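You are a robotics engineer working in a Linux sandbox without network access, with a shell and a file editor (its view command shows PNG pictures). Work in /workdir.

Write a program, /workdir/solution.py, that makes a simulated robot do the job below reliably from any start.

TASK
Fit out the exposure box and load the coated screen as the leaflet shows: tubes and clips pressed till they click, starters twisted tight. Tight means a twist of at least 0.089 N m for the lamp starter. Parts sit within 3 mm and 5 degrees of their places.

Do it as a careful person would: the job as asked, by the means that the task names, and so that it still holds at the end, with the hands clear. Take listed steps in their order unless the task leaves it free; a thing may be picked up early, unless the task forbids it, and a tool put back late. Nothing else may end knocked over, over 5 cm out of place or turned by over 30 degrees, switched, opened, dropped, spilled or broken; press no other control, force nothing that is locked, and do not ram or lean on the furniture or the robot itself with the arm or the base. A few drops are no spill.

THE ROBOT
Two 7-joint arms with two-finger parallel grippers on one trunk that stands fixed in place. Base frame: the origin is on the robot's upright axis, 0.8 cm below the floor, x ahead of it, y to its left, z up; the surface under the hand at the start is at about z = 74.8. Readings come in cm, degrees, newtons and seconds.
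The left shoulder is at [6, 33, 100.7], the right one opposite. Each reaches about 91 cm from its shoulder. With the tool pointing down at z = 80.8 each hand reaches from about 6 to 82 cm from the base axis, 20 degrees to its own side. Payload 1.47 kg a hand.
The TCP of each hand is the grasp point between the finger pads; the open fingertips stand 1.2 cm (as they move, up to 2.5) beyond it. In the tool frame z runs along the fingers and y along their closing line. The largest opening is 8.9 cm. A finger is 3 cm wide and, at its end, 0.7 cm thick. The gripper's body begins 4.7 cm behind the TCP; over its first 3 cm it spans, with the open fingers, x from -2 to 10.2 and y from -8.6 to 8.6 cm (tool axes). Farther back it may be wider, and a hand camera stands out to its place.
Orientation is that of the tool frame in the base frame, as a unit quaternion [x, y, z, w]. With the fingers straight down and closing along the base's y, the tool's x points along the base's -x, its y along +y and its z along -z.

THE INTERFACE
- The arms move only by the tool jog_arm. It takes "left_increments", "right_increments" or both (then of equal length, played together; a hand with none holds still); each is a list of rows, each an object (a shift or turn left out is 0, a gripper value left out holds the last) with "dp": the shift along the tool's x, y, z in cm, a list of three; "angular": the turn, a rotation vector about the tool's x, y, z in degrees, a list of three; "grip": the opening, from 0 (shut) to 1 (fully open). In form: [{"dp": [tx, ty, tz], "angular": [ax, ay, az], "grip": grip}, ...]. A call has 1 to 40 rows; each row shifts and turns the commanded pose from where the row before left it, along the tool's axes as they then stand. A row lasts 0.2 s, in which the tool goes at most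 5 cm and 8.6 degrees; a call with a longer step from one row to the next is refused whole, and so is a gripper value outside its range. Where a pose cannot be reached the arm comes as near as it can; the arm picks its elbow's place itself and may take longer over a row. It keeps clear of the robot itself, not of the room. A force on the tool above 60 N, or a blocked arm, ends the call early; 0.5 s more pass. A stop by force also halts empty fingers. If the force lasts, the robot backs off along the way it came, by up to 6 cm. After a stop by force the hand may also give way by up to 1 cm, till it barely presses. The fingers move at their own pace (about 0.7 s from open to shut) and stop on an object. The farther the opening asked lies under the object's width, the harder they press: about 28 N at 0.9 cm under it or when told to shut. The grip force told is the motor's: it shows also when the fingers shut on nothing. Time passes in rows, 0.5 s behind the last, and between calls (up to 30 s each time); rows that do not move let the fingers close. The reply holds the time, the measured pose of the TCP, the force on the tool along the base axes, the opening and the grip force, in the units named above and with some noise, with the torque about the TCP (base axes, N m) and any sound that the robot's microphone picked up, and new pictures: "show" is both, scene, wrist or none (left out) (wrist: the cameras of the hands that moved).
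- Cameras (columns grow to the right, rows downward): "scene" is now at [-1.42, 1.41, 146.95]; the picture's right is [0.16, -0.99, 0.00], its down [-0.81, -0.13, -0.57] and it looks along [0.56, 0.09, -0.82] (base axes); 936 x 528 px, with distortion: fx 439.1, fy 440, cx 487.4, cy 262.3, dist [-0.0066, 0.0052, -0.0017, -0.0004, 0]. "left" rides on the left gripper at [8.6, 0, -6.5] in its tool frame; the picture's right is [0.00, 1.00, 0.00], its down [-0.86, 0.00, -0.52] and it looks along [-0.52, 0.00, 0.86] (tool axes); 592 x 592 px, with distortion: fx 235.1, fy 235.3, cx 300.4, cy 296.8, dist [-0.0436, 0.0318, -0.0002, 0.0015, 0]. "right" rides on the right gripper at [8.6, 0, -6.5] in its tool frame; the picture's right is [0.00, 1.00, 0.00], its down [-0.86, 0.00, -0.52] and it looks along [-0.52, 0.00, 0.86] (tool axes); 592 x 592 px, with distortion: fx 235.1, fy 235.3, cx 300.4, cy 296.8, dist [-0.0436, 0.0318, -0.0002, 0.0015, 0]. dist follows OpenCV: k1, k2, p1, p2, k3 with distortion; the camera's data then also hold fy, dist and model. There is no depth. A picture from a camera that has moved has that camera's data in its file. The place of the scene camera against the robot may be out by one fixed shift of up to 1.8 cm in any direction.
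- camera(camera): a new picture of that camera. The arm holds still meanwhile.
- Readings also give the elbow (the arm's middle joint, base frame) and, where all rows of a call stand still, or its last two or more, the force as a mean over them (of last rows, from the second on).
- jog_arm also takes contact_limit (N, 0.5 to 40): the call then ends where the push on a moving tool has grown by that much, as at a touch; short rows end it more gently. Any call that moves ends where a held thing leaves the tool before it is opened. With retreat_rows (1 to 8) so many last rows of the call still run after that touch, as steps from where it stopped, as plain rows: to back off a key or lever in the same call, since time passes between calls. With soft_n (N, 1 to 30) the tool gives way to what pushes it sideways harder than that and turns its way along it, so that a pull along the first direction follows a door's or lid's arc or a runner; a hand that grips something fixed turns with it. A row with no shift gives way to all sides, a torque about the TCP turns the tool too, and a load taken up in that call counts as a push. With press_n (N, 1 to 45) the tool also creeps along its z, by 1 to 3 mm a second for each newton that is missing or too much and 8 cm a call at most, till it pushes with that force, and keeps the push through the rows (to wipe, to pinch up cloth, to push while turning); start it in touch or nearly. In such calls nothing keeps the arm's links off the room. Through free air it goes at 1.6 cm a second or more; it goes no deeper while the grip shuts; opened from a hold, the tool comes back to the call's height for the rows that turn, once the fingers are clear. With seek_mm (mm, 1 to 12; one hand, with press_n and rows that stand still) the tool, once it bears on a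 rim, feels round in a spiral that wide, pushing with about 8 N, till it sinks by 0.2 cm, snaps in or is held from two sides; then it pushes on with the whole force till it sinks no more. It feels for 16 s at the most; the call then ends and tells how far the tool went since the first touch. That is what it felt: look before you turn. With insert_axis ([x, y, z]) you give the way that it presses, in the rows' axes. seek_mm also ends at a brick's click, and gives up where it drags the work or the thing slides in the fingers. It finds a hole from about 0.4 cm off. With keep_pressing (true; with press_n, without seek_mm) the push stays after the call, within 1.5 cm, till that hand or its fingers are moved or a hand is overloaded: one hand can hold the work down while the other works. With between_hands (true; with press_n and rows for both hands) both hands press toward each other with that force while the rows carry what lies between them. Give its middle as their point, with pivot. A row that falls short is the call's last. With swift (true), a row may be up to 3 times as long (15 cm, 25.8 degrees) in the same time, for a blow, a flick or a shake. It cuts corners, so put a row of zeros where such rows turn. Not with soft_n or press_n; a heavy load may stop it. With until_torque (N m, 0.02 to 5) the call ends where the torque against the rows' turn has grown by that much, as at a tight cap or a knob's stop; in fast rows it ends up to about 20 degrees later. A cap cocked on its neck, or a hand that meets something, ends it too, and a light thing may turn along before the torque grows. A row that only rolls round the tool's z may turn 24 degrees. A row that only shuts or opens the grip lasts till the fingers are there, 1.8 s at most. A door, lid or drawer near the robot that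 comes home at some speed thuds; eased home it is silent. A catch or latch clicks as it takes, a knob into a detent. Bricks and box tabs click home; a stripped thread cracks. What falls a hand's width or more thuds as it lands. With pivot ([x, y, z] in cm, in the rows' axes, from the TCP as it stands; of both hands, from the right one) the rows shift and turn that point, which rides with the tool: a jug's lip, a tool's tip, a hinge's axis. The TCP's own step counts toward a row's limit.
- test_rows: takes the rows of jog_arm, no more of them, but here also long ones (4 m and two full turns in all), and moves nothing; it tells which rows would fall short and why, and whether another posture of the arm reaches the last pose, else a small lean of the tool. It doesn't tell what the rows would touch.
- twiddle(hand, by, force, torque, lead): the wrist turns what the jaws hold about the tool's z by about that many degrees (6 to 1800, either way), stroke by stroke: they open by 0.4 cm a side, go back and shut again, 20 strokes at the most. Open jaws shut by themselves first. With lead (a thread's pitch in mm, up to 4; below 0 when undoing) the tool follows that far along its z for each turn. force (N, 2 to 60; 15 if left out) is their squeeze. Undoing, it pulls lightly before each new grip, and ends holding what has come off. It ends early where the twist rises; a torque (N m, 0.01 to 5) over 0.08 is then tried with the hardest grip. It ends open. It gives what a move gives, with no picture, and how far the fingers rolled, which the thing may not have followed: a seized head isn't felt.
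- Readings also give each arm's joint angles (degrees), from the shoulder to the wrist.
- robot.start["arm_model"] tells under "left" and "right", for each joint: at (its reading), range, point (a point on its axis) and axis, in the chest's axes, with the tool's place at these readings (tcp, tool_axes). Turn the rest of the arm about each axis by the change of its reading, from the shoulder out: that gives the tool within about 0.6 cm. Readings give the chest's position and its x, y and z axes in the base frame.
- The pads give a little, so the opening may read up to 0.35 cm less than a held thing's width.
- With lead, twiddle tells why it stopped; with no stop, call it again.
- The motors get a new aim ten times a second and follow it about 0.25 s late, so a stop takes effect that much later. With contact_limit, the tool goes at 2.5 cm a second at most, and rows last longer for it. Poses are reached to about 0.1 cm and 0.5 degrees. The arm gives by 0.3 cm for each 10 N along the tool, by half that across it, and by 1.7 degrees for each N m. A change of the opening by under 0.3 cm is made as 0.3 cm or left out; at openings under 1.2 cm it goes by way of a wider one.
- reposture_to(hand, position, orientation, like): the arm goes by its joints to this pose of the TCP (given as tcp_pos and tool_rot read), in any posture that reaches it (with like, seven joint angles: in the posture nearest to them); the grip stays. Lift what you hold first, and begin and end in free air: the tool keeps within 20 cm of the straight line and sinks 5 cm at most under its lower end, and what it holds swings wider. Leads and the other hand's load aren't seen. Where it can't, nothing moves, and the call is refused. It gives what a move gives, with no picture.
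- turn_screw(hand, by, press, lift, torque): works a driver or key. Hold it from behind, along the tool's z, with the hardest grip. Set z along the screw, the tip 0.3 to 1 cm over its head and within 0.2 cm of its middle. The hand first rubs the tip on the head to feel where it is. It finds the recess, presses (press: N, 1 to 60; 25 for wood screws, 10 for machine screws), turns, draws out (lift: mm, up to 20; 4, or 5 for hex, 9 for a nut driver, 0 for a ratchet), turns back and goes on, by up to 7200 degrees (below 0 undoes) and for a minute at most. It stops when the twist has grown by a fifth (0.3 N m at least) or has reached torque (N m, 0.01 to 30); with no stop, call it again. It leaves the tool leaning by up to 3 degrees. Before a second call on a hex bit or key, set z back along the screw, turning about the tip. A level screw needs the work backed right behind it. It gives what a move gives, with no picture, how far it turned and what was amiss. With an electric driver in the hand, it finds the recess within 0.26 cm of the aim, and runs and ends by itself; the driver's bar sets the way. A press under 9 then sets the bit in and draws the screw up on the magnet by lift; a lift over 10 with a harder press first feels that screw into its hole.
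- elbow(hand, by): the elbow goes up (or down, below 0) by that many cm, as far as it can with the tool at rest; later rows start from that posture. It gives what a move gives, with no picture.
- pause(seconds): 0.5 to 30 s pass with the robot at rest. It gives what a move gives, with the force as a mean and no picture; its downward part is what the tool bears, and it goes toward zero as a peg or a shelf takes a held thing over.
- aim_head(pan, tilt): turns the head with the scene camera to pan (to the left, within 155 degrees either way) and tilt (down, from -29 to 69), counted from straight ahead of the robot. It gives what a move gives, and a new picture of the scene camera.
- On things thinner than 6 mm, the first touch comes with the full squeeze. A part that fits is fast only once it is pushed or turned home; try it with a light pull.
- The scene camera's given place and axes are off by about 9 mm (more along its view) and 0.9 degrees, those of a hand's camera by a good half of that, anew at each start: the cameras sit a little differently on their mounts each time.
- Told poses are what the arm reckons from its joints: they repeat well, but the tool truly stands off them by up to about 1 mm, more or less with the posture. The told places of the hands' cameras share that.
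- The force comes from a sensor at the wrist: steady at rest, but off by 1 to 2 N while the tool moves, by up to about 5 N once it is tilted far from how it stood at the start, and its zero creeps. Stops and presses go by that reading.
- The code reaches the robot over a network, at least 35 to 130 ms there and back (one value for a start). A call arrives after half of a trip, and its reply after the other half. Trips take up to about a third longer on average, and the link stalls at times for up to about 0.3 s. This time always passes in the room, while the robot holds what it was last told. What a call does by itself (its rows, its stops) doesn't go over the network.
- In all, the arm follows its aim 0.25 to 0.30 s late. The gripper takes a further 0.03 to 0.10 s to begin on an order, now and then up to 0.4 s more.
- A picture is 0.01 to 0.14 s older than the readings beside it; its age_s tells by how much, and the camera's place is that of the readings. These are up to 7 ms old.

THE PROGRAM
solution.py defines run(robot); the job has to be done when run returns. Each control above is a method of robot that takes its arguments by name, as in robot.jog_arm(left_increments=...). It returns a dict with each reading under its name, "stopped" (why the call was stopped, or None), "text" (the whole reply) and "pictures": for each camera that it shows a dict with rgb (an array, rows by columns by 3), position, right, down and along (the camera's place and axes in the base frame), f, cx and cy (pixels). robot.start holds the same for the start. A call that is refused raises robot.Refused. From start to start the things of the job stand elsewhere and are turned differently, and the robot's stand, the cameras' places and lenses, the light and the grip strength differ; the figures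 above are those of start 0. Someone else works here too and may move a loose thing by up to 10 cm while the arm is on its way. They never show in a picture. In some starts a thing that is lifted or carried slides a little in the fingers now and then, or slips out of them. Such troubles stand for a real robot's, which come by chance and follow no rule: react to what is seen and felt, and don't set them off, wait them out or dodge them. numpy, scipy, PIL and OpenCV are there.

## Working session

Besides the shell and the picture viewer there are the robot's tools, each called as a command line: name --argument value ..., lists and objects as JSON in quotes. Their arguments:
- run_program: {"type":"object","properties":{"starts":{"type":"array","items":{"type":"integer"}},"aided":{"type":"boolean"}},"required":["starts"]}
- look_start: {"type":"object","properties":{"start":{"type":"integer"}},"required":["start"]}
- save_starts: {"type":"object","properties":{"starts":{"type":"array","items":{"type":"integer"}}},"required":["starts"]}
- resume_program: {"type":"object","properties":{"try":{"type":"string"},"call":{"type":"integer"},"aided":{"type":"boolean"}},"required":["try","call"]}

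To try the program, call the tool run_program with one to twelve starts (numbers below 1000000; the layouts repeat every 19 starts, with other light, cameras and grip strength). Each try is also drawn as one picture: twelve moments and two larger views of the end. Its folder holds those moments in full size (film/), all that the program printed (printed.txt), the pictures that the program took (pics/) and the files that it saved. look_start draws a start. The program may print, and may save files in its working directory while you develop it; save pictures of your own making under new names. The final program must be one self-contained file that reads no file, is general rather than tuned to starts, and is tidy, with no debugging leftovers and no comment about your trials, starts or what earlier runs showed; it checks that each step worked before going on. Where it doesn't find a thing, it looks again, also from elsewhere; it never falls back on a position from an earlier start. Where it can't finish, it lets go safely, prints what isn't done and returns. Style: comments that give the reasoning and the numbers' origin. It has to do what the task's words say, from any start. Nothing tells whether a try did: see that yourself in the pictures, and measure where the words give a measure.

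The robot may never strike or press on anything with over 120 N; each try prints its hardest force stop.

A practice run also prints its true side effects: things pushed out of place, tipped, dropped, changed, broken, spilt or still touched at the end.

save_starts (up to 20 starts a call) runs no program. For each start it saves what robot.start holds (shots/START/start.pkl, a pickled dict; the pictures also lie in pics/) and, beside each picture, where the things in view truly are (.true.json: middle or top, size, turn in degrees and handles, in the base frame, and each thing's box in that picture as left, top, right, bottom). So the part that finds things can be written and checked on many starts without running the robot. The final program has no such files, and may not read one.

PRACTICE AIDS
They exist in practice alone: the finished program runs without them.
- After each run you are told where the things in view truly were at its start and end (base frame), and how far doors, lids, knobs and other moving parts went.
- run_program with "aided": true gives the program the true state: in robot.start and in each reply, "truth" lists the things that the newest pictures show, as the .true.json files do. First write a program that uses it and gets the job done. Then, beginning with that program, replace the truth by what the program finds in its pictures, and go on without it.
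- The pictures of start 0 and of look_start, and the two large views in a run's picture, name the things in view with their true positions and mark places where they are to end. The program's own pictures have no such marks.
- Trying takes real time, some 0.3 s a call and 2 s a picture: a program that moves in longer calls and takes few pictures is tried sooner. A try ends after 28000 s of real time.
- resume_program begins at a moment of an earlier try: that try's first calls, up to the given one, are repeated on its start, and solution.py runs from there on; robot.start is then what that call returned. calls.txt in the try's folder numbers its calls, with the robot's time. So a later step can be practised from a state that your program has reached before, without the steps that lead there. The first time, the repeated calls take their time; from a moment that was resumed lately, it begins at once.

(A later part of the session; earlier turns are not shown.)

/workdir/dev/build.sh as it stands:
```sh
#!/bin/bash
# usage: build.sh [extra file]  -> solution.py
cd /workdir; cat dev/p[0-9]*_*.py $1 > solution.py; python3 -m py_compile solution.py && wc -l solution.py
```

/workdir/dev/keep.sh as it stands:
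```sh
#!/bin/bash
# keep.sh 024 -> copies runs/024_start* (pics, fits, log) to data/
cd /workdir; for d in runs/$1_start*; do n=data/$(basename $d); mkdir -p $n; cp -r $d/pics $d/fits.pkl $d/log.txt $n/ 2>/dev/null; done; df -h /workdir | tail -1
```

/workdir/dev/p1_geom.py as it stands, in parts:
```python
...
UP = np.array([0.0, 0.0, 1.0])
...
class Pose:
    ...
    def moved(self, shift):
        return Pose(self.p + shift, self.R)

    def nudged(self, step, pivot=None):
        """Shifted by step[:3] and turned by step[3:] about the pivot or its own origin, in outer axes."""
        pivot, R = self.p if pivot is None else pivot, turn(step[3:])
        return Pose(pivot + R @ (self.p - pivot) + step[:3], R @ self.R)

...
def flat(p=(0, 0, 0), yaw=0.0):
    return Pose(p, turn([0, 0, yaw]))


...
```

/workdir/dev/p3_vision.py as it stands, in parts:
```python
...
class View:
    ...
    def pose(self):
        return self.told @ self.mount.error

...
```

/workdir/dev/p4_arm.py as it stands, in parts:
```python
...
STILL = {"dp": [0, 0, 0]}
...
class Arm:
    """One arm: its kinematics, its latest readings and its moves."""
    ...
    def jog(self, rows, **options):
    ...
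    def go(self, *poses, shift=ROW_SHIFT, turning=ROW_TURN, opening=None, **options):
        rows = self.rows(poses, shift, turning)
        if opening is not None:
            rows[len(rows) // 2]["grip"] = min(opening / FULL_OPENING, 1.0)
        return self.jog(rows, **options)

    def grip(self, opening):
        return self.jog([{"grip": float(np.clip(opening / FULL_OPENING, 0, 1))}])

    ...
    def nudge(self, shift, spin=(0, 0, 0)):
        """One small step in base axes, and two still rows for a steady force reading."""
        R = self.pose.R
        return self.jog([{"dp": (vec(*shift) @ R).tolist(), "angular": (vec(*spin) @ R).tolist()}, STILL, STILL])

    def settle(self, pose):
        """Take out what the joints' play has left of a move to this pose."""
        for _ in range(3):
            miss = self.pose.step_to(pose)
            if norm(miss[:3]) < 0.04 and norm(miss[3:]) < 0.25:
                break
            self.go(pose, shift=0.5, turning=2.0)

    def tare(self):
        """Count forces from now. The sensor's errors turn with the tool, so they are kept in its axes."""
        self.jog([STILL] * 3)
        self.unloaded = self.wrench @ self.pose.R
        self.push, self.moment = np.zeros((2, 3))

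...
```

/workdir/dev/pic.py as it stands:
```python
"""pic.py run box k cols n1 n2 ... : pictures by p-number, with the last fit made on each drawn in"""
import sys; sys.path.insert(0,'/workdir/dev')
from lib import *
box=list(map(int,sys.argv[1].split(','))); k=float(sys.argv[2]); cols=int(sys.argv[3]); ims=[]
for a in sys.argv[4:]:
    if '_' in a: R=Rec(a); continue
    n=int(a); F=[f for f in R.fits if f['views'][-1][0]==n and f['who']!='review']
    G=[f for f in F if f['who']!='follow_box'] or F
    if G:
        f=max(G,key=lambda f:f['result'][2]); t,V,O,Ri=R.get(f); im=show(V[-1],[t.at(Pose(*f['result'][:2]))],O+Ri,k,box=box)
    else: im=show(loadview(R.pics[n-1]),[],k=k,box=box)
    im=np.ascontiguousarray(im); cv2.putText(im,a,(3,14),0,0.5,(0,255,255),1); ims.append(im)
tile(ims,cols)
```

run_program --starts '[38,39,40,41,42,43,44,45]' --aided true

```text
start 38: the program ran to its end; ended at 1053 s after 682 calls; force stops 0; side effects: none; picture: runs/026_start38/film.png
truly, at the start (base frame, cm): exposure box middle [46.5, 22.0, 78.7], turned -6.0 degrees; acrylic pane middle [35.3, 63.0, 77.0], turned -90.0 degrees; coated screen middle [67.6, 64.8, 76.5], turned 40.0 degrees; pressure pad middle [65.3, -19.4, 78.2], turned 102.0 degrees; steel weight middle [50.3, -0.9, 78.6], turned 90.0 degrees; steel weight middle [50.3, -8.9, 78.6], turned 90.0 degrees; lamp tube middle [28.7, -11.3, 76.7], turned -90.0 degrees; lamp tube middle [33.4, -11.3, 76.7], turned -90.0 degrees; lamp tube middle [38.1, -11.3, 76.7], turned -90.0 degrees; lamp starter middle [55.2, -17.6, 76.5], turned 155.0 degrees; lamp starter middle [44.1, -5.3, 77.2], turned 90.0 degrees; lamp starter middle [45.1, -9.1, 76.5], turned -77.0 degrees; pane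 clip middle [42.7, -15.7, 76.4], turned 90.0 degrees; pane clip middle [44.0, -22.9, 76.4], turned 90.0 degrees; pane clip middle [50.6, -16.6, 76.4], turned 90.0 degrees; pane clip middle [54.7, -31.6, 75.8], turned -8.0 degrees
truly, at the end (base frame, cm): exposure box middle [46.6, 22.0, 78.7], turned -6.0 degrees; acrylic pane middle [46.6, 22.0, 82.6], turned 174.0 degrees; coated screen middle [46.6, 22.0, 82.6], turned -6.0 degrees; pressure pad middle [46.8, 22.0, 84.5], turned -6.0 degrees; steel weight middle [54.8, 21.2, 87.8], turned 99.0 degrees; steel weight middle [38.8, 22.8, 87.8], turned 114.0 degrees; lamp tube middle [43.6, 22.4, 77.9], turned -6.0 degrees; lamp tube middle [44.3, 28.5, 77.9], turned -6.0 degrees; lamp tube middle [42.9, 16.2, 77.9], turned -6.0 degrees; lamp starter middle [59.4, 26.9, 78.6], turned -76.0 degrees; pane clip middle [37.0, 36.2, 82.5], turned 160.0 degrees; pane clip middle [58.9, 33.9, 82.5], turned 144.0 degrees; pane clip middle [34.3, 10.2, 82.5], turned 99.0 degrees; pane clip middle [56.1, 7.8, 82.5], turned 24.0 degrees; pane board middle [44.7, 62.9, 75.1], turned -90.0 degrees
All parts are fitted.
calls 682 pics 92 time 1053 cpu 64

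start 39: the program ran to its end; ended at 1195 s after 650 calls; force stops 0; side effects: none; picture: runs/026_start39/film.png
truly, at the start (base frame, cm): exposure box middle [48.7, 20.7, 77.2], turned -91.0 degrees; acrylic pane middle [43.5, 61.4, 75.4], turned -91.0 degrees; coated screen middle [75.7, 64.3, 74.9], turned 64.0 degrees; pressure pad middle [71.3, -18.8, 76.6], turned 77.0 degrees; steel weight middle [67.8, 0.6, 76.8], turned 97.0 degrees; steel weight middle [55.5, -10.9, 77.0], turned 155.0 degrees; lamp tube middle [33.3, -13.9, 75.1], turned -91.0 degrees; lamp tube middle [38.0, -14.0, 75.1], turned -91.0 degrees; lamp tube middle [42.7, -14.1, 75.1], turned -91.0 degrees; lamp starter middle [49.0, -2.8, 75.7], turned 89.0 degrees; lamp starter middle [48.8, -8.2, 75.7], turned 89.0 degrees; lamp starter middle [47.1, -11.5, 74.9], turned 80.0 degrees; pane clip middle [41.0, 0.3, 74.7], turned 119.0 degrees; pane clip middle [48.4, -25.8, 74.8], turned 89.0 degrees; pane clip middle [59.0, -19.7, 74.8], turned -143.0 degrees; pane clip middle [59.9, -29.7, 74.5], turned 162.0 degrees
truly, at the end (base frame, cm): exposure box middle [48.7, 20.7, 77.2], turned -91.0 degrees; acrylic pane middle [48.8, 20.4, 81.3], turned 89.0 degrees; coated screen middle [75.7, 64.3, 74.9], turned 64.0 degrees; pressure pad middle [71.3, -18.8, 76.6], turned 77.0 degrees; steel weight middle [67.8, 0.6, 76.8], turned 97.0 degrees; steel weight middle [55.5, -10.9, 77.0], turned 155.0 degrees; lamp tube middle [55.0, 23.6, 76.4], turned -91.0 degrees; lamp tube middle [48.8, 23.7, 76.4], turned -91.0 degrees; lamp tube middle [42.6, 23.9, 76.4], turned -91.0 degrees; lamp starter middle [42.2, 8.7, 77.1], turned 73.0 degrees; lamp starter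 middle [48.4, 8.5, 77.1], turned 96.0 degrees; lamp starter middle [54.6, 8.4, 77.1], turned -10.0 degrees; pane clip middle [41.0, 0.3, 74.7], turned 119.0 degrees; pane clip middle [48.4, -25.8, 74.8], turned 89.0 degrees; pane clip middle [59.0, -19.7, 74.8], turned -143.0 degrees; pane clip middle [59.9, -29.7, 74.5], turned 162.0 degrees
lamp starter: the lamp starter is not where it was
acrylic pane: the acrylic pane is not in its place
acrylic pane: the acrylic pane slipped out of the fingers
acrylic pane: no acrylic pane is to be seen
acrylic pane: no hand can take a acrylic pane to its place
acrylic pane: no hand can take a acrylic pane to its place
acrylic pane: no hand can take a acrylic pane to its place
acrylic pane: no hand can take a acrylic pane to its place
Stopped: cannot fit every acrylic pane.
Not fitted: 1 x acrylic pane, 4 x pane clip, 1 x coated screen, 1 x pressure pad, 2 x steel weight
calls 650 pics 109 time 1195 cpu 106

start 40: the program ran to its end; ended at 2087 s after 1270 calls; force stops 0; side effects: none; picture: runs/026_start40/film.png
truly, at the start (base frame, cm): exposure box middle [63.0, 26.4, 78.7], turned 170.0 degrees; acrylic pane middle [64.7, 69.6, 77.0], turned -104.0 degrees; coated screen middle [87.1, 64.1, 76.5], turned -104.0 degrees; pressure pad middle [73.3, -9.6, 78.2], turned -101.0 degrees; steel weight middle [65.6, 2.7, 78.6], turned 79.0 degrees; steel weight middle [64.0, -5.2, 78.6], turned 79.0 degrees; lamp tube middle [42.3, -3.4, 76.7], turned -101.0 degrees; lamp tube middle [46.9, -4.3, 76.7], turned -101.0 degrees; lamp tube middle [51.5, -5.2, 76.7], turned -101.0 degrees; lamp starter middle [49.5, 8.8, 76.5], turned -4.0 degrees; lamp starter middle [58.6, -0.4, 77.2], turned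 79.0 degrees; lamp starter middle [55.6, -6.1, 76.5], turned 31.0 degrees; pane clip middle [56.9, -12.2, 76.4], turned -115.0 degrees; pane clip middle [43.9, -18.5, 76.2], turned -161.0 degrees; pane clip middle [62.8, -12.8, 76.4], turned 79.0 degrees; pane clip middle [63.3, -30.6, 75.8], turned -53.0 degrees
truly, at the end (base frame, cm): exposure box middle [62.9, 26.4, 78.7], turned 170.0 degrees; acrylic pane middle [63.0, 26.3, 82.6], turned 170.0 degrees; coated screen middle [63.0, 26.3, 82.6], turned 170.0 degrees; pressure pad middle [62.8, 26.4, 84.5], turned -10.0 degrees; steel weight middle [70.8, 24.9, 87.8], turned 99.0 degrees; steel weight middle [55.0, 27.8, 87.8], turned -35.0 degrees; lamp tube middle [64.8, 19.8, 77.9], turned -10.0 degrees; lamp tube middle [67.0, 32.0, 77.9], turned -10.0 degrees; lamp starter middle [52.0, 34.6, 78.6], turned 84.0 degrees; lamp starter middle [49.9, 22.4, 78.6], turned -78.0 degrees; pane clip middle [54.3, 41.2, 82.5], turned -63.0 degrees; pane clip middle [71.5, 11.6, 82.5], turned -91.0 degrees; pane clip middle [76.0, 37.5, 82.5], turned 125.0 degrees; pane clip middle [49.9, 15.4, 82.5], turned -4.0 degrees
coated screen: something is in the hand's way
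coated screen: something is in the hand's way
coated screen: something is in the hand's way
coated screen: something is in the hand's way
steel weight: the steel weight is not in its place
steel weight: the steel weight is not in its place
steel weight: the steel weight is not in its place
steel weight: the steel weight is not in its place
steel weight: the steel weight is not in its place
steel weight: the steel weight does not go home
All parts are fitted.
calls 1270 pics 186 time 2087 cpu 126

start 41: the program ran to its end; ended at 1454 s after 917 calls; force stops 0; side effects: none; picture: runs/026_start41/film.png
truly, at the start (base frame, cm): exposure box middle [62.5, 14.6, 77.5], turned 156.0 degrees; acrylic pane middle [66.2, 56.3, 75.7], turned -105.0 degrees; coated screen middle [88.9, 53.0, 75.3], turned 80.0 degrees; pressure pad middle [72.2, -24.0, 77.0], turned -104.0 degrees; steel weight middle [65.1, -11.4, 77.3], turned 76.0 degrees; steel weight middle [64.1, -20.7, 77.3], turned -105.0 degrees; lamp tube middle [41.5, -16.4, 75.5], turned -104.0 degrees; lamp tube middle [46.1, -17.5, 75.5], turned -104.0 degrees; lamp tube middle [50.7, -18.6, 75.5], turned -104.0 degrees; lamp starter middle [57.9, -8.2, 75.3], turned -13.0 degrees; lamp starter middle [58.0, -14.2, 76.0], turned 76.0 degrees; lamp starter middle [56.7, -19.4, 76.0], turned 76.0 degrees; pane clip middle [55.3, -25.1, 75.1], turned 76.0 degrees; pane clip middle [49.3, -33.1, 75.1], turned -7.0 degrees; pane clip middle [61.6, -26.7, 75.1], turned 76.0 degrees; pane clip middle [55.2, -42.1, 74.5], turned 48.0 degrees
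truly, at the end (base frame, cm): exposure box middle [62.5, 14.6, 77.5], turned 156.0 degrees; acrylic pane middle [62.5, 14.5, 81.3], turned 156.0 degrees; coated screen middle [62.5, 14.5, 81.4], turned -25.0 degrees; pressure pad middle [62.4, 14.4, 83.2], turned -25.0 degrees; steel weight middle [69.8, 10.9, 86.6], turned 81.0 degrees; steel weight middle [55.3, 17.7, 86.6], turned -100.0 degrees; lamp tube middle [67.8, 19.0, 76.7], turned -24.0 degrees; lamp tube middle [62.7, 7.7, 76.7], turned -24.0 degrees; lamp starter middle [53.9, 25.3, 77.4], turned -51.0 degrees; lamp starter middle [48.8, 14.0, 77.4], turned 52.0 degrees; pane clip middle [77.9, 22.0, 81.3], turned 172.0 degrees; pane clip middle [57.9, 31.1, 81.3], turned -32.0 degrees; pane clip middle [47.1, 7.2, 81.3], turned 97.0 degrees; pane clip middle [67.1, -1.9, 81.3], turned 84.0 degrees
pane clip: the pane clip is not where it was
steel weight: the steel weight is not in its place
All parts are fitted.
calls 917 pics 115 time 1454 cpu 86

start 42: the program ran to its end; ended at 1815 s after 1225 calls; force stops 0; side effects: none; picture: runs/026_start42/film.png
truly, at the start (base frame, cm): exposure box middle [62.3, -2.3, 78.7], turned -12.0 degrees; acrylic pane middle [62.4, 35.8, 76.9], turned -99.0 degrees; coated screen middle [85.1, 32.1, 76.5], turned -99.0 degrees; pressure pad middle [71.5, -41.7, 78.2], turned -130.0 degrees; steel weight middle [61.3, -27.5, 78.5], turned 76.0 degrees; steel weight middle [59.3, -35.3, 78.5], turned 76.0 degrees; lamp tube middle [37.7, -32.5, 76.7], turned -104.0 degrees; lamp tube middle [42.3, -33.6, 76.7], turned -104.0 degrees; lamp tube middle [46.9, -34.7, 76.7], turned -104.0 degrees; lamp starter middle [55.7,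 -21.3, 76.2], turned 45.0 degrees; lamp starter middle [54.2, -30.3, 77.2], turned 76.0 degrees; lamp starter middle [52.9, -35.5, 77.2], turned 76.0 degrees; pane clip middle [41.7, -18.6, 76.2], turned -63.0 degrees; pane clip middle [51.9, -48.7, 76.3], turned -94.0 degrees; pane clip middle [57.8, -42.8, 76.3], turned 76.0 degrees; pane clip middle [58.5, -60.7, 75.7], turned 40.0 degrees
truly, at the end (base frame, cm): exposure box middle [61.5, -2.6, 78.7], turned -10.0 degrees; acrylic pane middle [61.4, -2.7, 82.5], turned 170.0 degrees; coated screen middle [61.4, -2.7, 82.6], turned 170.0 degrees; pressure pad middle [61.4, -2.6, 84.4], turned 170.0 degrees; steel weight middle [69.3, -3.9, 87.8], turned 50.0 degrees; steel weight middle [53.5, -1.2, 87.8], turned 112.0 degrees; lamp tube middle [57.5, -8.2, 77.9], turned 170.0 degrees; lamp tube middle [58.6, -2.1, 77.9], turned 170.0 degrees; pane clip middle [74.7, 8.3, 82.4], turned 14.0 degrees; pane clip middle [53.0, 12.2, 82.4], turned -29.0 degrees; pane clip middle [70.0, -17.5, 82.4], turned 127.0 degrees; pane clip middle [48.3, -13.6, 82.4], turned 89.0 degrees; lamp board middle [53.8, -36.5, 75.6], turned -104.0 degrees
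lamp tube: the lamp tube does not go home
lamp tube: the lamp tube does not go home
steel weight: the steel weight is not in its place
steel weight: the steel weight is not in its place
All parts are fitted.
calls 1225 pics 141 time 1814 cpu 105

start 43: the program ran to its end; ended at 1470 s after 903 calls; force stops 0; side effects: none; picture: runs/026_start43/film.png
truly, at the start (base frame, cm): exposure box middle [59.7, 11.4, 77.5], turned 167.0 degrees; acrylic pane middle [64.9, 55.7, 75.7], turned -103.0 degrees; coated screen middle [91.5, 50.2, 75.3], turned -110.0 degrees; pressure pad middle [71.1, -33.6, 76.9], turned -45.0 degrees; steel weight middle [58.8, -12.4, 77.3], turned 75.0 degrees; steel weight middle [57.2, -18.4, 77.3], turned -89.0 degrees; lamp tube middle [35.3, -17.2, 75.5], turned -105.0 degrees; lamp tube middle [39.8, -18.3, 75.5], turned -105.0 degrees; lamp tube middle [44.4, -19.5, 75.5], turned -105.0 degrees; lamp starter middle [53.1, -9.9, 76.0], turned 75.0 degrees; lamp starter middle [52.5, -16.1, 75.2], turned 72.0 degrees; lamp starter middle [50.4, -20.4, 76.0], turned 75.0 degrees; pane clip middle [48.9, -26.1, 75.1], turned 75.0 degrees; pane clip middle [36.8, -32.6, 75.0], turned -79.0 degrees; pane clip middle [54.1, -28.0, 75.1], turned -4.0 degrees; pane clip middle [53.6, -33.8, 75.1], turned 75.0 degrees
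truly, at the end (base frame, cm): exposure box middle [59.7, 11.4, 77.5], turned 167.0 degrees; acrylic pane middle [59.7, 11.3, 81.3], turned 167.0 degrees; coated screen middle [59.7, 11.3, 81.4], turned 167.0 degrees; pressure pad middle [59.5, 11.4, 83.2], turned -13.0 degrees; steel weight middle [67.4, 9.5, 86.6], turned 92.0 degrees; steel weight middle [51.8, 13.1, 86.6], turned -57.0 degrees; lamp tube middle [61.3, 4.6, 76.7], turned -13.0 degrees; lamp tube middle [64.0, 16.7, 76.7], turned -13.0 degrees; lamp tube middle [62.6, 10.7, 76.7], turned -13.0 degrees; lamp starter middle [49.2, 20.1, 77.4], turned 47.0 degrees; lamp starter middle [46.4, 8.0, 77.4], turned 11.0 degrees; pane clip middle [73.4, 21.7, 81.2], turned 116.0 degrees; pane clip middle [51.9, 26.6, 81.2], turned -49.0 degrees; pane clip middle [46.1, 1.1, 81.2], turned 42.0 degrees; pane clip middle [67.5, -3.9, 81.2], turned 107.0 degrees
steel weight: the steel weight is not in its place
steel weight: the steel weight is not in its place
Not fitted: 1 x pressure pad
calls 903 pics 125 time 1470 cpu 93

start 44: the program ran to its end; ended at 1493 s after 688 calls; force stops 0; side effects: ex clip1 on the floor; ex clip3 on the floor; picture: runs/026_start44/film.png
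truly, at the start (base frame, cm): exposure box middle [54.8, 21.5, 78.8], turned -93.0 degrees; acrylic pane middle [51.7, 62.2, 77.1], turned 85.0 degrees; coated screen middle [82.8, 67.4, 76.6], turned 57.0 degrees; pressure pad middle [77.9, -20.8, 78.3], turned -50.0 degrees; steel weight middle [62.0, -3.9, 78.7], turned 84.0 degrees; steel weight middle [61.2, -11.8, 78.7], turned 84.0 degrees; lamp tube middle [39.5, -12.2, 76.8], turned -96.0 degrees; lamp tube middle [44.1, -12.7, 76.8], turned -96.0 degrees; lamp tube middle [48.8, -13.1, 76.8], turned -96.0 degrees; lamp starter middle [55.9, -2.3, 77.3], turned 84.0 degrees; lamp starter middle [57.0, -6.6, 76.6], turned 79.0 degrees; lamp starter middle [56.5, -10.9, 76.6], turned 93.0 degrees; pane clip middle [54.6, -17.3, 76.5], turned 45.0 degrees; pane clip middle [47.1, -27.6, 76.4], turned -58.0 degrees; pane clip middle [60.8, -19.5, 76.5], turned 84.0 degrees; pane clip middle [57.4, -34.4, 75.9], turned -96.0 degrees
truly, at the end (base frame, cm): exposure box middle [48.9, -33.2, 78.8], turned -74.0 degrees; acrylic pane middle [55.1, -0.7, 76.5], turned 16.0 degrees; coated screen middle [82.8, 67.4, 76.6], turned 57.0 degrees; pressure pad middle [84.6, -59.0, 78.3], turned -20.0 degrees; steel weight middle [63.5, -49.8, 78.7], turned 105.0 degrees; steel weight middle [65.8, -57.7, 78.7], turned 105.0 degrees; lamp tube middle [42.1, -32.0, 78.1], turned -75.0 degrees; lamp tube middle [48.1, -30.4, 78.1], turned -75.0 degrees; lamp tube middle [54.0, -28.7, 78.1], turned -74.0 degrees; lamp starter middle [46.2, -46.7, 78.8], turned 70.0 degrees; lamp starter middle [58.1, -43.3, 78.8], turned 33.0 degrees; lamp starter middle [52.2, -45.0, 78.8], turned 45.0 degrees; pane clip middle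 [61.6, -65.4, 76.5], turned 66.0 degrees; pane clip middle [52.7, -73.5, 1.9], turned -35.0 degrees; pane clip middle [68.2, -65.3, 76.5], turned 106.0 degrees
lamp tube: something is in the hand's way
acrylic pane: the acrylic pane slipped out of the fingers
acrylic pane: the acrylic pane slipped out of the fingers
acrylic pane: no acrylic pane is to be seen
acrylic pane: no acrylic pane is to be seen
acrylic pane: no acrylic pane is to be seen
acrylic pane: no acrylic pane is to be seen
acrylic pane: no acrylic pane is to be seen
Stopped: cannot fit every acrylic pane.
Not fitted: 1 x acrylic pane, 4 x pane clip, 1 x coated screen, 1 x pressure pad, 2 x steel weight
calls 688 pics 163 time 1493 cpu 231

start 45: the program ran to its end; ended at 1495 s after 1005 calls; force stops 0; side effects: none; picture: runs/026_start45/film.png
truly, at the start (base frame, cm): exposure box middle [56.5, 11.4, 77.5], turned -90.0 degrees; acrylic pane middle [47.2, 51.2, 75.8], turned -87.0 degrees; coated screen middle [70.1, 52.5, 75.3], turned -87.0 degrees; pressure pad middle [71.7, -22.2, 77.0], turned -90.0 degrees; steel weight middle [61.7, -11.6, 77.4], turned 90.0 degrees; steel weight middle [62.4, -22.0, 77.4], turned 140.0 degrees; lamp tube middle [40.1, -22.1, 75.5], turned -90.0 degrees; lamp tube middle [44.8, -22.1, 75.5], turned -90.0 degrees; lamp tube middle [49.5, -22.1, 75.5], turned -90.0 degrees; lamp starter middle [36.3, -26.6, 75.3], turned 90.0 degrees; lamp starter middle [55.5, -16.0, 76.0], turned 90.0 degrees; lamp starter middle [55.5, -21.4, 76.0], turned 90.0 degrees; pane clip middle [55.9, -11.1, 75.2], turned -62.0 degrees; pane clip middle [52.6, -37.0, 74.9], turned -71.0 degrees; pane clip middle [63.7, -31.5, 75.2], turned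 9.0 degrees; pane clip middle [72.4, -43.1, 74.6], turned -145.0 degrees
truly, at the end (base frame, cm): exposure box middle [56.5, 11.4, 77.5], turned -90.0 degrees; acrylic pane middle [56.5, 11.3, 81.4], turned 90.0 degrees; coated screen middle [56.5, 11.4, 81.4], turned -90.0 degrees; pressure pad middle [56.5, 11.3, 83.3], turned -90.0 degrees; steel weight middle [56.5, 19.3, 86.6], turned 119.0 degrees; steel weight middle [56.4, 3.4, 86.6], turned 155.0 degrees; lamp tube middle [62.7, 14.4, 76.7], turned -90.0 degrees; lamp tube middle [50.3, 14.4, 76.7], turned -90.0 degrees; lamp starter middle [62.6, -0.8, 77.4], turned -10.0 degrees; lamp starter middle [50.2, -0.8, 77.4], turned 75.0 degrees; pane clip middle [69.5, 0.3, 81.3], turned -172.0 degrees; pane clip middle [69.6, 22.3, 81.3], turned -37.0 degrees; pane clip middle [43.4, 22.4, 81.3], turned 69.0 degrees; pane clip middle [43.3, 0.4, 81.3], turned -86.0 degrees; pane board middle [56.6, 51.7, 73.9], turned -87.0 degrees
All parts are fitted.
calls 1005 pics 109 time 1495 cpu 92
```

```bash
cd /workdir && dev/keep.sh 026; awk '/===== acrylic/{p=1} p' data/026_start44/log.txt | head -48 | sed 's/=> scr.*pan\(\[[^]]*\]\).*/pan\1/; s/=> scr.*//' | cut -c1-200
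```

```text
/dev/vda        252G  5.2G   76G   7% /
[447 762 p69]  ===== acrylic pane
[447 762 p69]  pick acrylic pane@[51.76 62.13 75.43] opt(left c0.1 lean0 op2.8 [51.76 62.13 75.43])
[451 774 p70]   fit acrylic pane 1 step [ 0.01 -0.09 -0.01 -0.18  0.66  0.01] share 0.60 err [ 0.08 -0.16 -0.14]
[454 778 p71]   fit acrylic pane 1 step [-0.    0.03  0.05 -0.14 -1.09 -0.2 ] share 0.87 err [ 0.05 -0.13 -0.08]
[454 778 p71]   fit acrylic pane 2 step [-0.01 -0.01  0.01  0.09 -0.05  0.06] share 0.70 err [ 0.05 -0.14 -0.07]
[454 778 p71]   fit acrylic pane 2 step [-0.   -0.03  0.01 -0.   -0.    0.09] share 0.65 err [ 0.04 -0.17 -0.06]
[462 786 p71]   close_on left acrylic pane@[51.74 62.03 75.49] 
[463 788 p71]    => w 1.20 F [-0.5  1.9 -0.1] j [-20.  17. -21. 130.  11.  35.  37.]
[465 791 p72]   in hand acrylic pane step [0.02 0.   0.17] [ 9.2 -0.4  0. ] share 0.88 was err [ 0.19 -0.09  1.87] tilt 10 now err [ 0.01 -0.07  0.01] tilt 10
[465 791 p72]  place opt(left c1.3 lean0 op2.8 [54.75 21.53 81.18]) P[0.  0.  6.2]
[466 797 p72]   STOPPED jog_arm  the held thing left the tool; the commanded pose is now the measured 
[466 797 p72]   TROUBLE the acrylic pane slipped out of the fingers
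[466 797 p72]  empty_hands
[466 797 p72]  look_again acrylic pane
[472 812 p75]   review  
[472 812 p75]    fit exposure box 3 step [-0.19  0.29  0.    0.   -0.    0.86] share 0.03 err [ 3.55 23.03  0.08]
[472 812 p75]    fit exposure box 3 step [ 0.36 -0.61 -0.   -0.   -0.   -2.25] share 0.28 err [0.11 5.13 0.08]
[472 812 p75]    fit exposure box 3 step [ 0.77  0.12 -0.    0.   -0.   -4.91] share 0.10 err [ 0.51 15.85  0.08]
[472 812 p75]    fit exposure box 3 step [-0.18  0.28 -0.    0.   -0.   -0.71] share 0.03 err [ 3.57 17.02  0.08]
[472 812 p75]    fit exposure box 3 step [ 0.16  0.16 -0.   -0.   -0.    5.65] share 0.66 err [-0.1  -0.11  0.08]
[472 812 p75]    fit coated screen 2 step [ 0.01 -0.01 -0.02  0.19  0.24  0.06] share 0.68 err [ 0.01 -0.19 -0.02]
[472 812 p75]    fit coated screen 2 step [ 0.01  0.01 -0.    0.   -0.   -0.03] share 0.67 err [ 0.03 -0.18 -0.02]
[472 812 p75]    find acrylic pane 1 [0.83 0.49 0.46 0.43 0.25 0.19 0.13]
[472 812 p75]    fit acrylic pane 3 step [ 0.    0.   -0.01 -0.    0.   -0.  ] share 0.83 err [-0.02 -0.05 -0.09]
[472 812 p75]    fit acrylic pane 3 step [-0.01 -0.   -0.   -0.    0.   -0.01] share 0.82 err [-0.02 -0.05 -0.09]
[472 812 p75]    pan[66.7 28.  74.9]
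[472 812 p75]  pick acrylic pane@[66.68 27.95 74.86] opt(left c0.0 lean0 op2.8 [66.68 27.95 74.86])
[474 821 p76]   fit acrylic pane 1 step [-0.02 -0.08  0.01 -0.83  0.1   0.13] share 0.47 err [-0.04 -0.11 -0.08]
[477 826 p77]   fit acrylic pane 1 step [-0.01  0.06  0.01  0.03 -0.09 -0.07] share 0.49 err [-0.06 -0.05 -0.06]
[477 826 p77]   fit acrylic pane 2 step [-0.01  0.03  0.05  0.47  0.04  0.22] share 0.50 err [-0.06 -0.03 -0.01]
[477 826 p77]   fit acrylic pane 2 step [-0.    0.    0.03 -0.    0.   -0.03] share 0.47 err [-0.06 -0.03  0.01]
[485 834 p77]   close_on left acrylic pane@[66.64 27.97 74.96] 
[486 836 p77]    => w 1.20 F [-0.1   0.5   0.19] j [-11.  40.   7.  92.  -5.  48.  -4.]
[488 838 p78]   in hand acrylic pane step [ 0.06 -0.01  0.27] [9.7 0.  0.1] share 0.78 was err [-0.09 -0.33  1.94] tilt 10 now err [-0.03 -0.13 -0.1 ] tilt 10
[488 838 p78]  place opt(left c1.5 lean0 op2.8 [50.9  -1.31 81.18]) P[0.  0.  6.2]
[489 843 p78]   STOPPED jog_arm  the held thing left the tool; the commanded pose is now the measured 
[489 843 p78]   heard: thud, thud, thud
[489 843 p78]   TROUBLE the acrylic pane slipped out of the fingers
[489 843 p78]  empty_hands
[489 843 p78]  look_again acrylic pane
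[498 867 p81]   review  
[498 867 p81]    fit exposure box 3 step [-0.13 -0.04  0.    0.   -0.    0.24] share 0.03 err [ 1.88 31.85  0.08]
[498 867 p81]    fit exposure box 3 step [-0.44  0.09 -0.    0.   -0.    3.1 ] share 0.02 err [-6.43 32.99  0.08]
[498 867 p81]    fit exposure box 3 step [ 0.45 -0.32 -0.    0.   -0.   -2.36] share 0.03 err [-11.55  15.58   0.08]
[498 867 p81]    fit exposure box 3 step [ 0.01 -0.03 -0.    0.    0.   -0.25] share 0.05 err [-6.98 19.86  0.08]
[498 867 p81]    fit exposure box 3 step [-0.56 -0.2   0.    0.    0.    0.56] share 0.05 err [-1.55 20.69  0.08]
[498 867 p81]    fit steel weight 3 step [ 0.07  0.03 -0.01 -0.86  0.71 -0.  ] share 0.10 err [-2.12 38.05  0.13]
[498 867 p81]    fit steel weight 3 step [ 0.02 -0.   -0.    0.   -0.    0.  ] share 0.10 err [-2.11 38.05  0.13]
```

```bash
cd /workdir && awk '/===== acrylic/{p=1} p' data/026_start39/log.txt | head -44 | sed 's/=> scr.*pan\(\[[^]]*\]\).*/pan\1/; s/=> scr.*//' | cut -c1-200
```

```text
[490 784 p54]  ===== acrylic pane
[490 784 p54]  pick acrylic pane@[43.5  61.51 73.81] opt(left c0.2 lean0 op2.8 [43.5  61.51 73.81])
[494 797 p55]   fit acrylic pane 1 step [-0.05 -0.12  0.01  0.16  0.73 -0.31] share 0.59 err [-0.03 -0.02 -0.03]
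[497 802 p56]   fit acrylic pane 1 step [-0.    0.03  0.01 -0.1  -0.06  0.14] share 0.78 err [-0.03  0.02 -0.02]
[497 802 p56]   fit acrylic pane 2 step [-0.01 -0.05 -0.01  0.1   0.12 -0.1 ] share 0.69 err [-0.04 -0.04 -0.04]
[505 809 p56]   close_on left acrylic pane@[43.44 61.37 73.82] 
[506 810 p56]    => w 1.20 F [-0.7  0.4 -0.1] j [-21.  33. -10. 106.   8.  42.  53.]
[508 813 p57]   in hand acrylic pane step [-0.01 -0.02 -0.02] [0.  0.1 0. ] share 0.85 was err [ 0.05 -0.1  -0.07] now err [ 0.03 -0.09 -0.05]
[508 813 p57]  place opt(left c1.3 lean0 op2.8 [48.64 20.8  79.47]) P[0.  0.  6.2]
[510 820 p58]   in hand acrylic pane step [ 0.   -0.01 -0.  ] [-0.  0.  0.] share 0.83 was err [ 0.02  0.17 -0.03] tilt 1 now err [ 0.03  0.16 -0.04] tilt 1
[510 820 p58]   fit exposure box 1 step [ 0.04 -0.02 -0.   -0.   -0.   -0.1 ] share 0.79 err [-0.02  0.08 -0.03]
[512 822 p59]   in hand acrylic pane step [-0.   -0.01 -0.01] [-0.   0.1  0. ] share 0.82 was err [-0.01  0.16  0.01] tilt 1 now err [0.   0.16 0.01] tilt 1
[512 822 p59]   fit exposure box 2 step [ 0.   -0.   -0.01  0.   -0.   -0.01] share 0.74 err [-0.02  0.08 -0.04]
[516 826 p59]   lay_in left P[38.04 20.91 82.76]
[516 826 p59]    press P[38.04 20.91 82.76] 3.00
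[524 836 p59]     => 0.10 F [-0.2   0.04  3.1 ] click False
[524 836 p59]    => True off [ 0.06 -0.02  0.1 ] F [-0.2   0.04  3.1 ] M [-0.3  -0.31 -0.02] 
[526 839 p59]   check_laid left acrylic pane@[48.68 20.78 79.46] P[-0.  -0.   6.2]
[529 842 p61]    fit exposure box 2 step [ 0.01 -0.01 -0.03  0.    0.   -0.02] share 0.62 err [-0.01  0.07 -0.07]
[529 842 p61]    fit acrylic pane 2 step [ 0.01 -0.17  0.28 -0.8  -0.17 -0.05] share 0.87 err [-0.    0.02 -0.05] tilt 1
[529 842 p61]    TROUBLE the acrylic pane is not in its place
[529 842 p61]  empty_hands
[529 842 p61]  look_again acrylic pane
[535 856 p64]   review  
[535 856 p64]    fit exposure box 3 step [-0.02 -0.02 -0.   -0.    0.    0.04] share 0.66 err [-0.03  0.05 -0.07]
[535 856 p64]    fit steel weight 2 step [ 0.01 -0.02  0.01  0.7  -0.14  0.01] share 0.73 err [-0.01 -0.05  0.07]
[535 856 p64]    fit steel weight 2 step [-0.   -0.    0.01  0.   -0.    0.  ] share 0.74 err [-0.01 -0.05  0.08]
[535 856 p64]    fit acrylic pane 3 step [-0.04 -0.03  0.01  0.01  0.17  0.  ] share 0.80 err [-0.04 -0.01 -0.04] tilt 1
[535 856 p64]    pan[48.7 20.6 79.7]
[535 856 p64]  pick acrylic pane@[48.66 20.57 79.71] opt(right c0.2 lean1 op2.8 [48.66 20.57 79.71])
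[538 870 p65]   fit acrylic pane 1 step [ 0.03 -0.1  -0.   -0.   -0.43  0.22] share 0.79 err [-0.02 -0.11 -0.04] tilt 1
[541 873 p66]   fit acrylic pane 1 step [-0.    0.13  0.   -0.17 -0.04 -0.16] share 0.90 err [-0.03  0.02 -0.03] tilt 1
[541 873 p66]   fit acrylic pane 2 step [-0.    0.    0.   -0.06  0.12 -0.07] share 0.84 err [-0.02  0.03 -0.03] tilt 1
[549 881 p66]   close_on right acrylic pane@[48.68 20.6  79.72] 
[550 882 p66]    => w 1.20 F [-0.51 -0.4   0.59] j [ 41.  42.  25.  84. -20.  59. -18.]
[551 884 p66]   STOPPED jog_arm  the held thing left the tool; the commanded pose is now the measured 
[551 884 p66]   TROUBLE the acrylic pane slipped out of the fingers
[551 884 p66]  empty_hands
[551 884 p66]  look_again acrylic pane
[558 909 p69]   review  
[558 909 p69]    fit exposure box 3 step [-0.03 -0.02  0.    0.    0.    0.06] share 0.44 err [-0.04  0.05 -0.07]
[558 909 p69]    fit exposure box 3 step [-0.03 -0.02 -0.    0.    0.   -1.4 ] share 0.44 err [-0.04  0.05 -0.07]
[558 909 p69]    fit exposure box 3 step [-0.94 -0.22 -0.   -0.    0.   -1.3 ] share 0.06 err [-12.96   3.85  -0.07]
[558 909 p69]    fit exposure box 3 step [-0.53 -0.01 -0.   -0.    0.   -1.01] share 0.02 err [-11.54  -3.94  -0.07]
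```

```bash
cd /workdir && export OMP_NUM_THREADS=1; ls runs/026_start44 runs/026_start44/film; sed -n 462,467p runs/026_start44/calls.txt | cut -c1-300; python3 dev/pic.py 0,0,592,592 0.85 3 026_start44 71 72 78 026_start39 66 67 68
```

```text
runs/026_start44:
calls.txt
film
film.png
fits.pkl
log.txt
pics
printed.txt
solution.py

runs/026_start44/film:
00_0s.png
01_37s.png
02_114s.png
03_160s.png
04_235s.png
05_333s.png
06_514s.png
07_710s.png
08_880s.png
09_1040s.png
10_1313s.png
11_1493s.png
462 786.4 s jog_arm
463 787.6 s jog_arm
464 790.0 s jog_arm
465 790.8 s jog_arm
466 796.7 s jog_arm
467 801.0 s jog_armTraceback (most recent call last):
  File "/workdir/dev/pic.py", line 7, in <module>
    n=int(a); F=[f for f in R.fits if f['views'][-1][0]==n and f['who']!='review']
                                      ~~~~~~~~~~^^^^
IndexError: list index out of range
```

View /workdir/tmp/a.png

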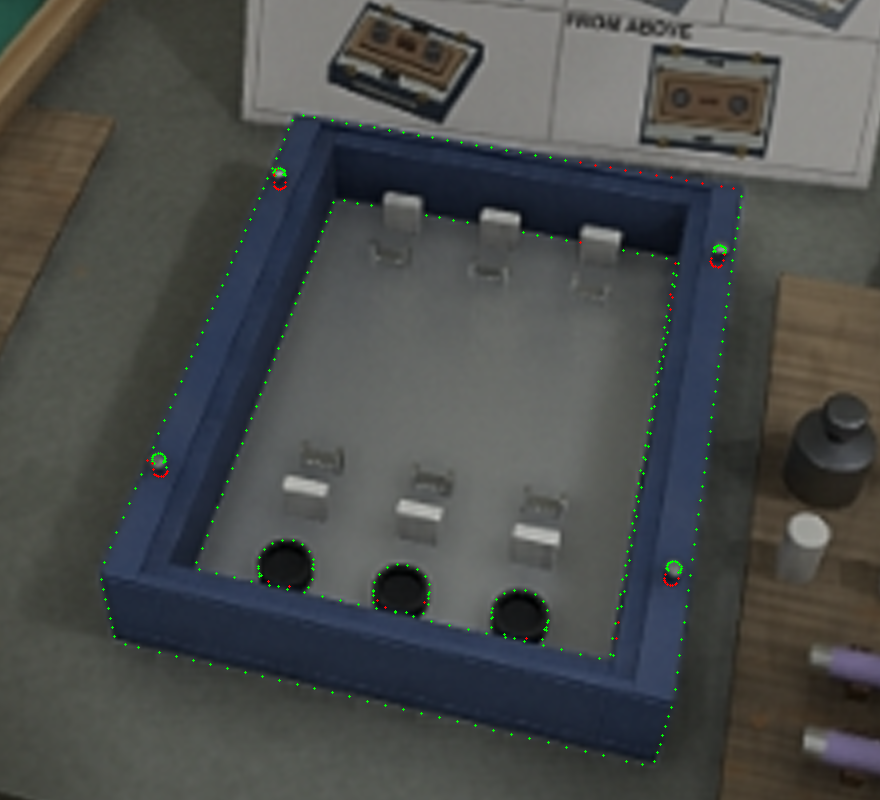

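```bash
cd /workdir && export OMP_NUM_THREADS=1; sed -i "s/if f\['views'\]\[-1\]\[0\]==n/if f['views'] and f['views'][-1][0]==n/" dev/pic.py; python3 dev/pic.py 0,0,592,592 0.85 3 026_start44 71 72 78 026_start39 66 67 68
```

```text
(no output)
```

View /workdir/tmp/a.png

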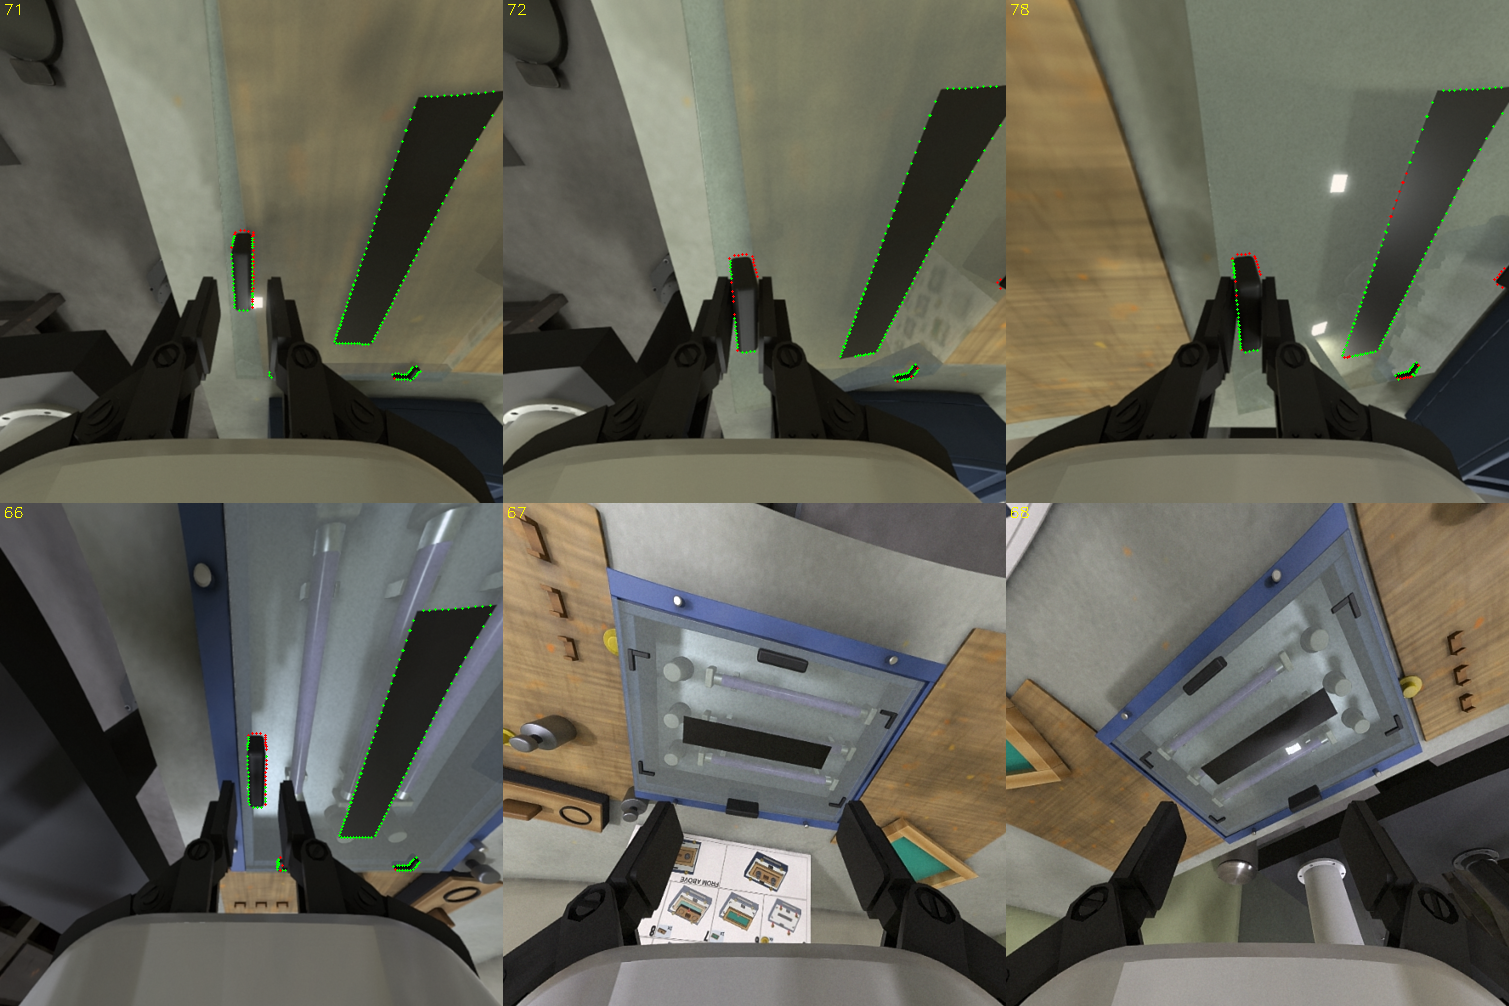

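```bash
cd /workdir
cat > dev/x1.py <<'E'

np.set_printoptions(linewidth=200, precision=2, suppress=True)
def run(robot):
    a = Arm(robot, 'left'); t0 = a.pose
    def rep(tag, r): print(tag, 'z %.2f w %.2f g %.1f' % (a.pose.p[2]-t0.p[2], a.width, r['left_grip_force']), 'F', a.push @ a.pose.R, 'M', a.moment @ a.pose.R)
    def trial(name, touch, opening):
        print(name); base = a.pose
        a.tare()
        if touch:
            a.grip(opening - 1.1)
            for _ in range(12):
                if a.push[2] > touch: break
                r = a.nudge(-0.07 * UP)
            rep(' touch', r)
        rep(' shut', a.grip(0)); low = a.pose
        for h in (0.5, 1.2, 2.5, 4):
            a.go(low.moved(h * UP), shift=0.5); rep('  up', a.jog([STILL] * 3))
        rep('  wait', a.jog([STILL] * 40))
        a.go(low.moved(0.1 * UP), shift=0.5); a.grip(opening); a.go(base); a.settle(base)
    trial('as now', 0, 2.8)
    trial('tips on the sheet', 1.5, 2.8)
    a.go(t0.moved(4 * UP)); t1 = t0 @ flat(yaw=-90); a.go(t1.moved(4 * UP), opening=6.4); a.go(t1.moved(-0.1*UP), shift=0.5, contact_limit=4); a.settle(t1.moved(-0.1*UP))
    trial('by its ends, tips on the sheet', 1.5, 6.4)
E
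dev/build.sh dev/x1.py
```

```text
1718 solution.py
```

resume_program --try "runs/026_start44" --call 462

```text
start 44: the program ran to its end; ended at 902 s after 73 calls; force stops 0; side effects: none; picture: runs/027_start44/film.png
truly, at the start (base frame, cm): exposure box middle [54.8, 21.5, 78.8], turned -93.0 degrees; acrylic pane middle [51.7, 62.2, 77.1], turned 85.0 degrees; coated screen middle [82.8, 67.4, 76.6], turned 57.0 degrees; pressure pad middle [77.9, -20.8, 78.3], turned -50.0 degrees; steel weight middle [62.0, -3.9, 78.7], turned 84.0 degrees; steel weight middle [61.2, -11.8, 78.7], turned 84.0 degrees; lamp tube middle [39.5, -12.2, 76.8], turned -96.0 degrees; lamp tube middle [44.1, -12.7, 76.8], turned -96.0 degrees; lamp tube middle [48.8, -13.1, 76.8], turned -96.0 degrees; lamp starter middle [55.9, -2.3, 77.3], turned 84.0 degrees; lamp starter middle [57.0, -6.6, 76.6], turned 79.0 degrees; lamp starter middle [56.5, -10.9, 76.6], turned 93.0 degrees; pane clip middle [54.6, -17.3, 76.5], turned 45.0 degrees; pane clip middle [47.1, -27.6, 76.4], turned -58.0 degrees; pane clip middle [60.8, -19.5, 76.5], turned 84.0 degrees; pane clip middle [57.4, -34.4, 75.9], turned -96.0 degrees
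truly, at the end (base frame, cm): exposure box middle [54.8, 21.5, 78.8], turned -94.0 degrees; acrylic pane middle [51.8, 62.2, 77.1], turned 85.0 degrees; coated screen middle [82.8, 67.4, 76.6], turned 57.0 degrees; pressure pad middle [77.9, -20.8, 78.3], turned -50.0 degrees; steel weight middle [62.0, -3.9, 78.7], turned 84.0 degrees; steel weight middle [61.2, -11.8, 78.7], turned 84.0 degrees; lamp tube middle [48.8, 24.9, 78.1], turned -94.0 degrees; lamp tube middle [55.0, 24.5, 78.1], turned -94.0 degrees; lamp tube middle [61.2, 24.1, 78.1], turned -94.0 degrees; lamp starter middle [47.8, 9.7, 78.8], turned 50.0 degrees; lamp starter middle [60.2, 8.9, 78.8], turned 14.0 degrees; lamp starter middle [54.0, 9.3, 78.8], turned 26.0 degrees; pane clip middle [54.6, -17.3, 76.5], turned 45.0 degrees; pane clip middle [47.1, -27.6, 76.4], turned -58.0 degrees; pane clip middle [60.8, -19.5, 76.5], turned 84.0 degrees; pane clip middle [57.4, -34.4, 75.9], turned -96.0 degrees
as now
 shut z -0.01 w 1.20 g 27.9 F [ 2.   -0.07 -0.01] M [ 0.03 -0.24  0.08]
  up z 0.28 w 1.20 g 28.2 F [-0.27 -0.02  6.6 ] M [ 0.27 -0.12  0.01]
  up z 1.41 w 1.29 g 27.8 F [ 0.62 -0.15  9.9 ] M [ 0.86 -0.21  0.03]
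  up z 2.49 w 1.40 g 27.8 F [ 0.68 -0.67  8.8 ] M [ 0.72 -0.26  0.02]
  up z 4.04 w 1.51 g 27.9 F [ 0.72 -0.13  8.  ] M [ 0.56 -0.48  0.14]
  wait z 4.06 w 1.51 g 27.8 F [-0.01 -0.28  8.5 ] M [ 0.59  0.32 -0.1 ]
tips on the sheet
 touch z -0.32 w 1.68 g 0.0 F [-0.05 -0.6  -2.49] M [-0.09 -0.02  0.  ]
 shut z -0.32 w 1.20 g 28.1 F [ 1.16 -0.51 -3.5 ] M [-0.07 -0.77 -0.13]
  up z -0.13 w 1.20 g 28.4 F [0.33 0.33 5.99] M [ 0.2   0.12 -0.11]
  up z 0.75 w 1.20 g 27.7 F [-0.01  0.15  9.27] M [ 0.85 -0.02  0.02]
  up z 2.54 w 1.29 g 28.6 F [ 0.21 -0.46 10.03] M [ 1.01 -0.01 -0.  ]
  up z 3.70 w 1.29 g 27.6 F [-0.27 -0.2  10.21] M [1.   0.03 0.01]
  wait z 3.70 w 1.29 g 28.2 F [-0.18 -0.31 10.31] M [0.99 0.02 0.01]
by its ends, tips on the sheet
 touch z -0.60 w 5.29 g 0.4 F [-0.1   0.11 -1.6 ] M [0. 0. 0.]
 shut z -0.54 w 5.01 g 27.9 F [ 1.74 -0.66 -4.51] M [ 0.23 -0.09  0.15]
  up z -0.34 w 5.01 g 27.6 F [ 1.56 -1.25  4.7 ] M [ 0.01 -0.15  0.21]
  up z 0.58 w 5.01 g 27.5 F [ 1.   -0.29  7.49] M [0.04 0.46 0.05]
  up z 2.17 w 5.01 g 28.0 F [ 1.08 -0.39  8.6 ] M [0.09 0.71 0.01]
  up z 3.55 w 5.01 g 28.0 F [ 0.94 -0.18  6.9 ] M [0.2  0.45 0.03]
  wait z 3.60 w 5.01 g 28.0 F [ 0.38 -0.43  6.51] M [-0.18  0.4  -0.13]
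```

```bash
cd /workdir
cat > dev/x1.py <<'E'

np.set_printoptions(linewidth=200, precision=2, suppress=True)
def run(robot):
    a = Arm(robot, 'left'); t0 = a.pose
    def rep(tag, r): print(tag, 'z %.2f w %.2f g %.1f' % (a.pose.p[2]-t0.p[2], a.width, r['left_grip_force']), 'Fz %.1f' % a.push[2], 'Mx %.2f' % (a.moment @ t0.R[:, 0]), r['stopped'] or '')
    def trial(name, touch, shut, shake):
        print(name); base = a.pose
        a.tare(); a.grip(1.7)
        for _ in range(14):
            if a.push[2] > touch: break
            r = a.nudge(-0.07 * UP)
        rep(' shut', a.grip(shut)); low = a.pose
        for h in (1.2, 3):
            a.go(low.moved(h * UP), shift=0.5); rep('  up', a.jog([STILL] * 3))
        a.jog([STILL] * 40); a.jog([STILL] * 40); rep('  wait', a.jog([STILL] * 40))
        for d in shake:
            if a.width > 1.45: break
            v = (d * UP @ a.pose.R)
            a.jog([{'dp': (k * v).tolist()} for k in (1, 1, -1, 1, -1, 1)] + [STILL], swift=d > 4.9); a.go(low.moved(3 * UP), shift=1); rep('  shake %.1f' % d, a.jog([STILL] * 3))
        a.go(low.moved(0.1 * UP), shift=0.5); a.grip(2.8); a.go(base); a.settle(base)
    trial('tips on the sheet, soft grip', 3, 1.05, (2, 4))
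    trial('tips on the sheet', 3, 0, (2, 4, 4, 7))
    t1 = t0.nudged(np.r_[0, 0, 0.75, 30 * t0.R[:, 1]], t0([0, 0, 2.49])); a.go(t1.moved(UP), turning=3); a.go(t1, shift=0.3); a.settle(t1)
    trial('leant 30', 3, 0, (2, 4))
E
dev/build.sh dev/x1.py
```

```text
1719 solution.py
```

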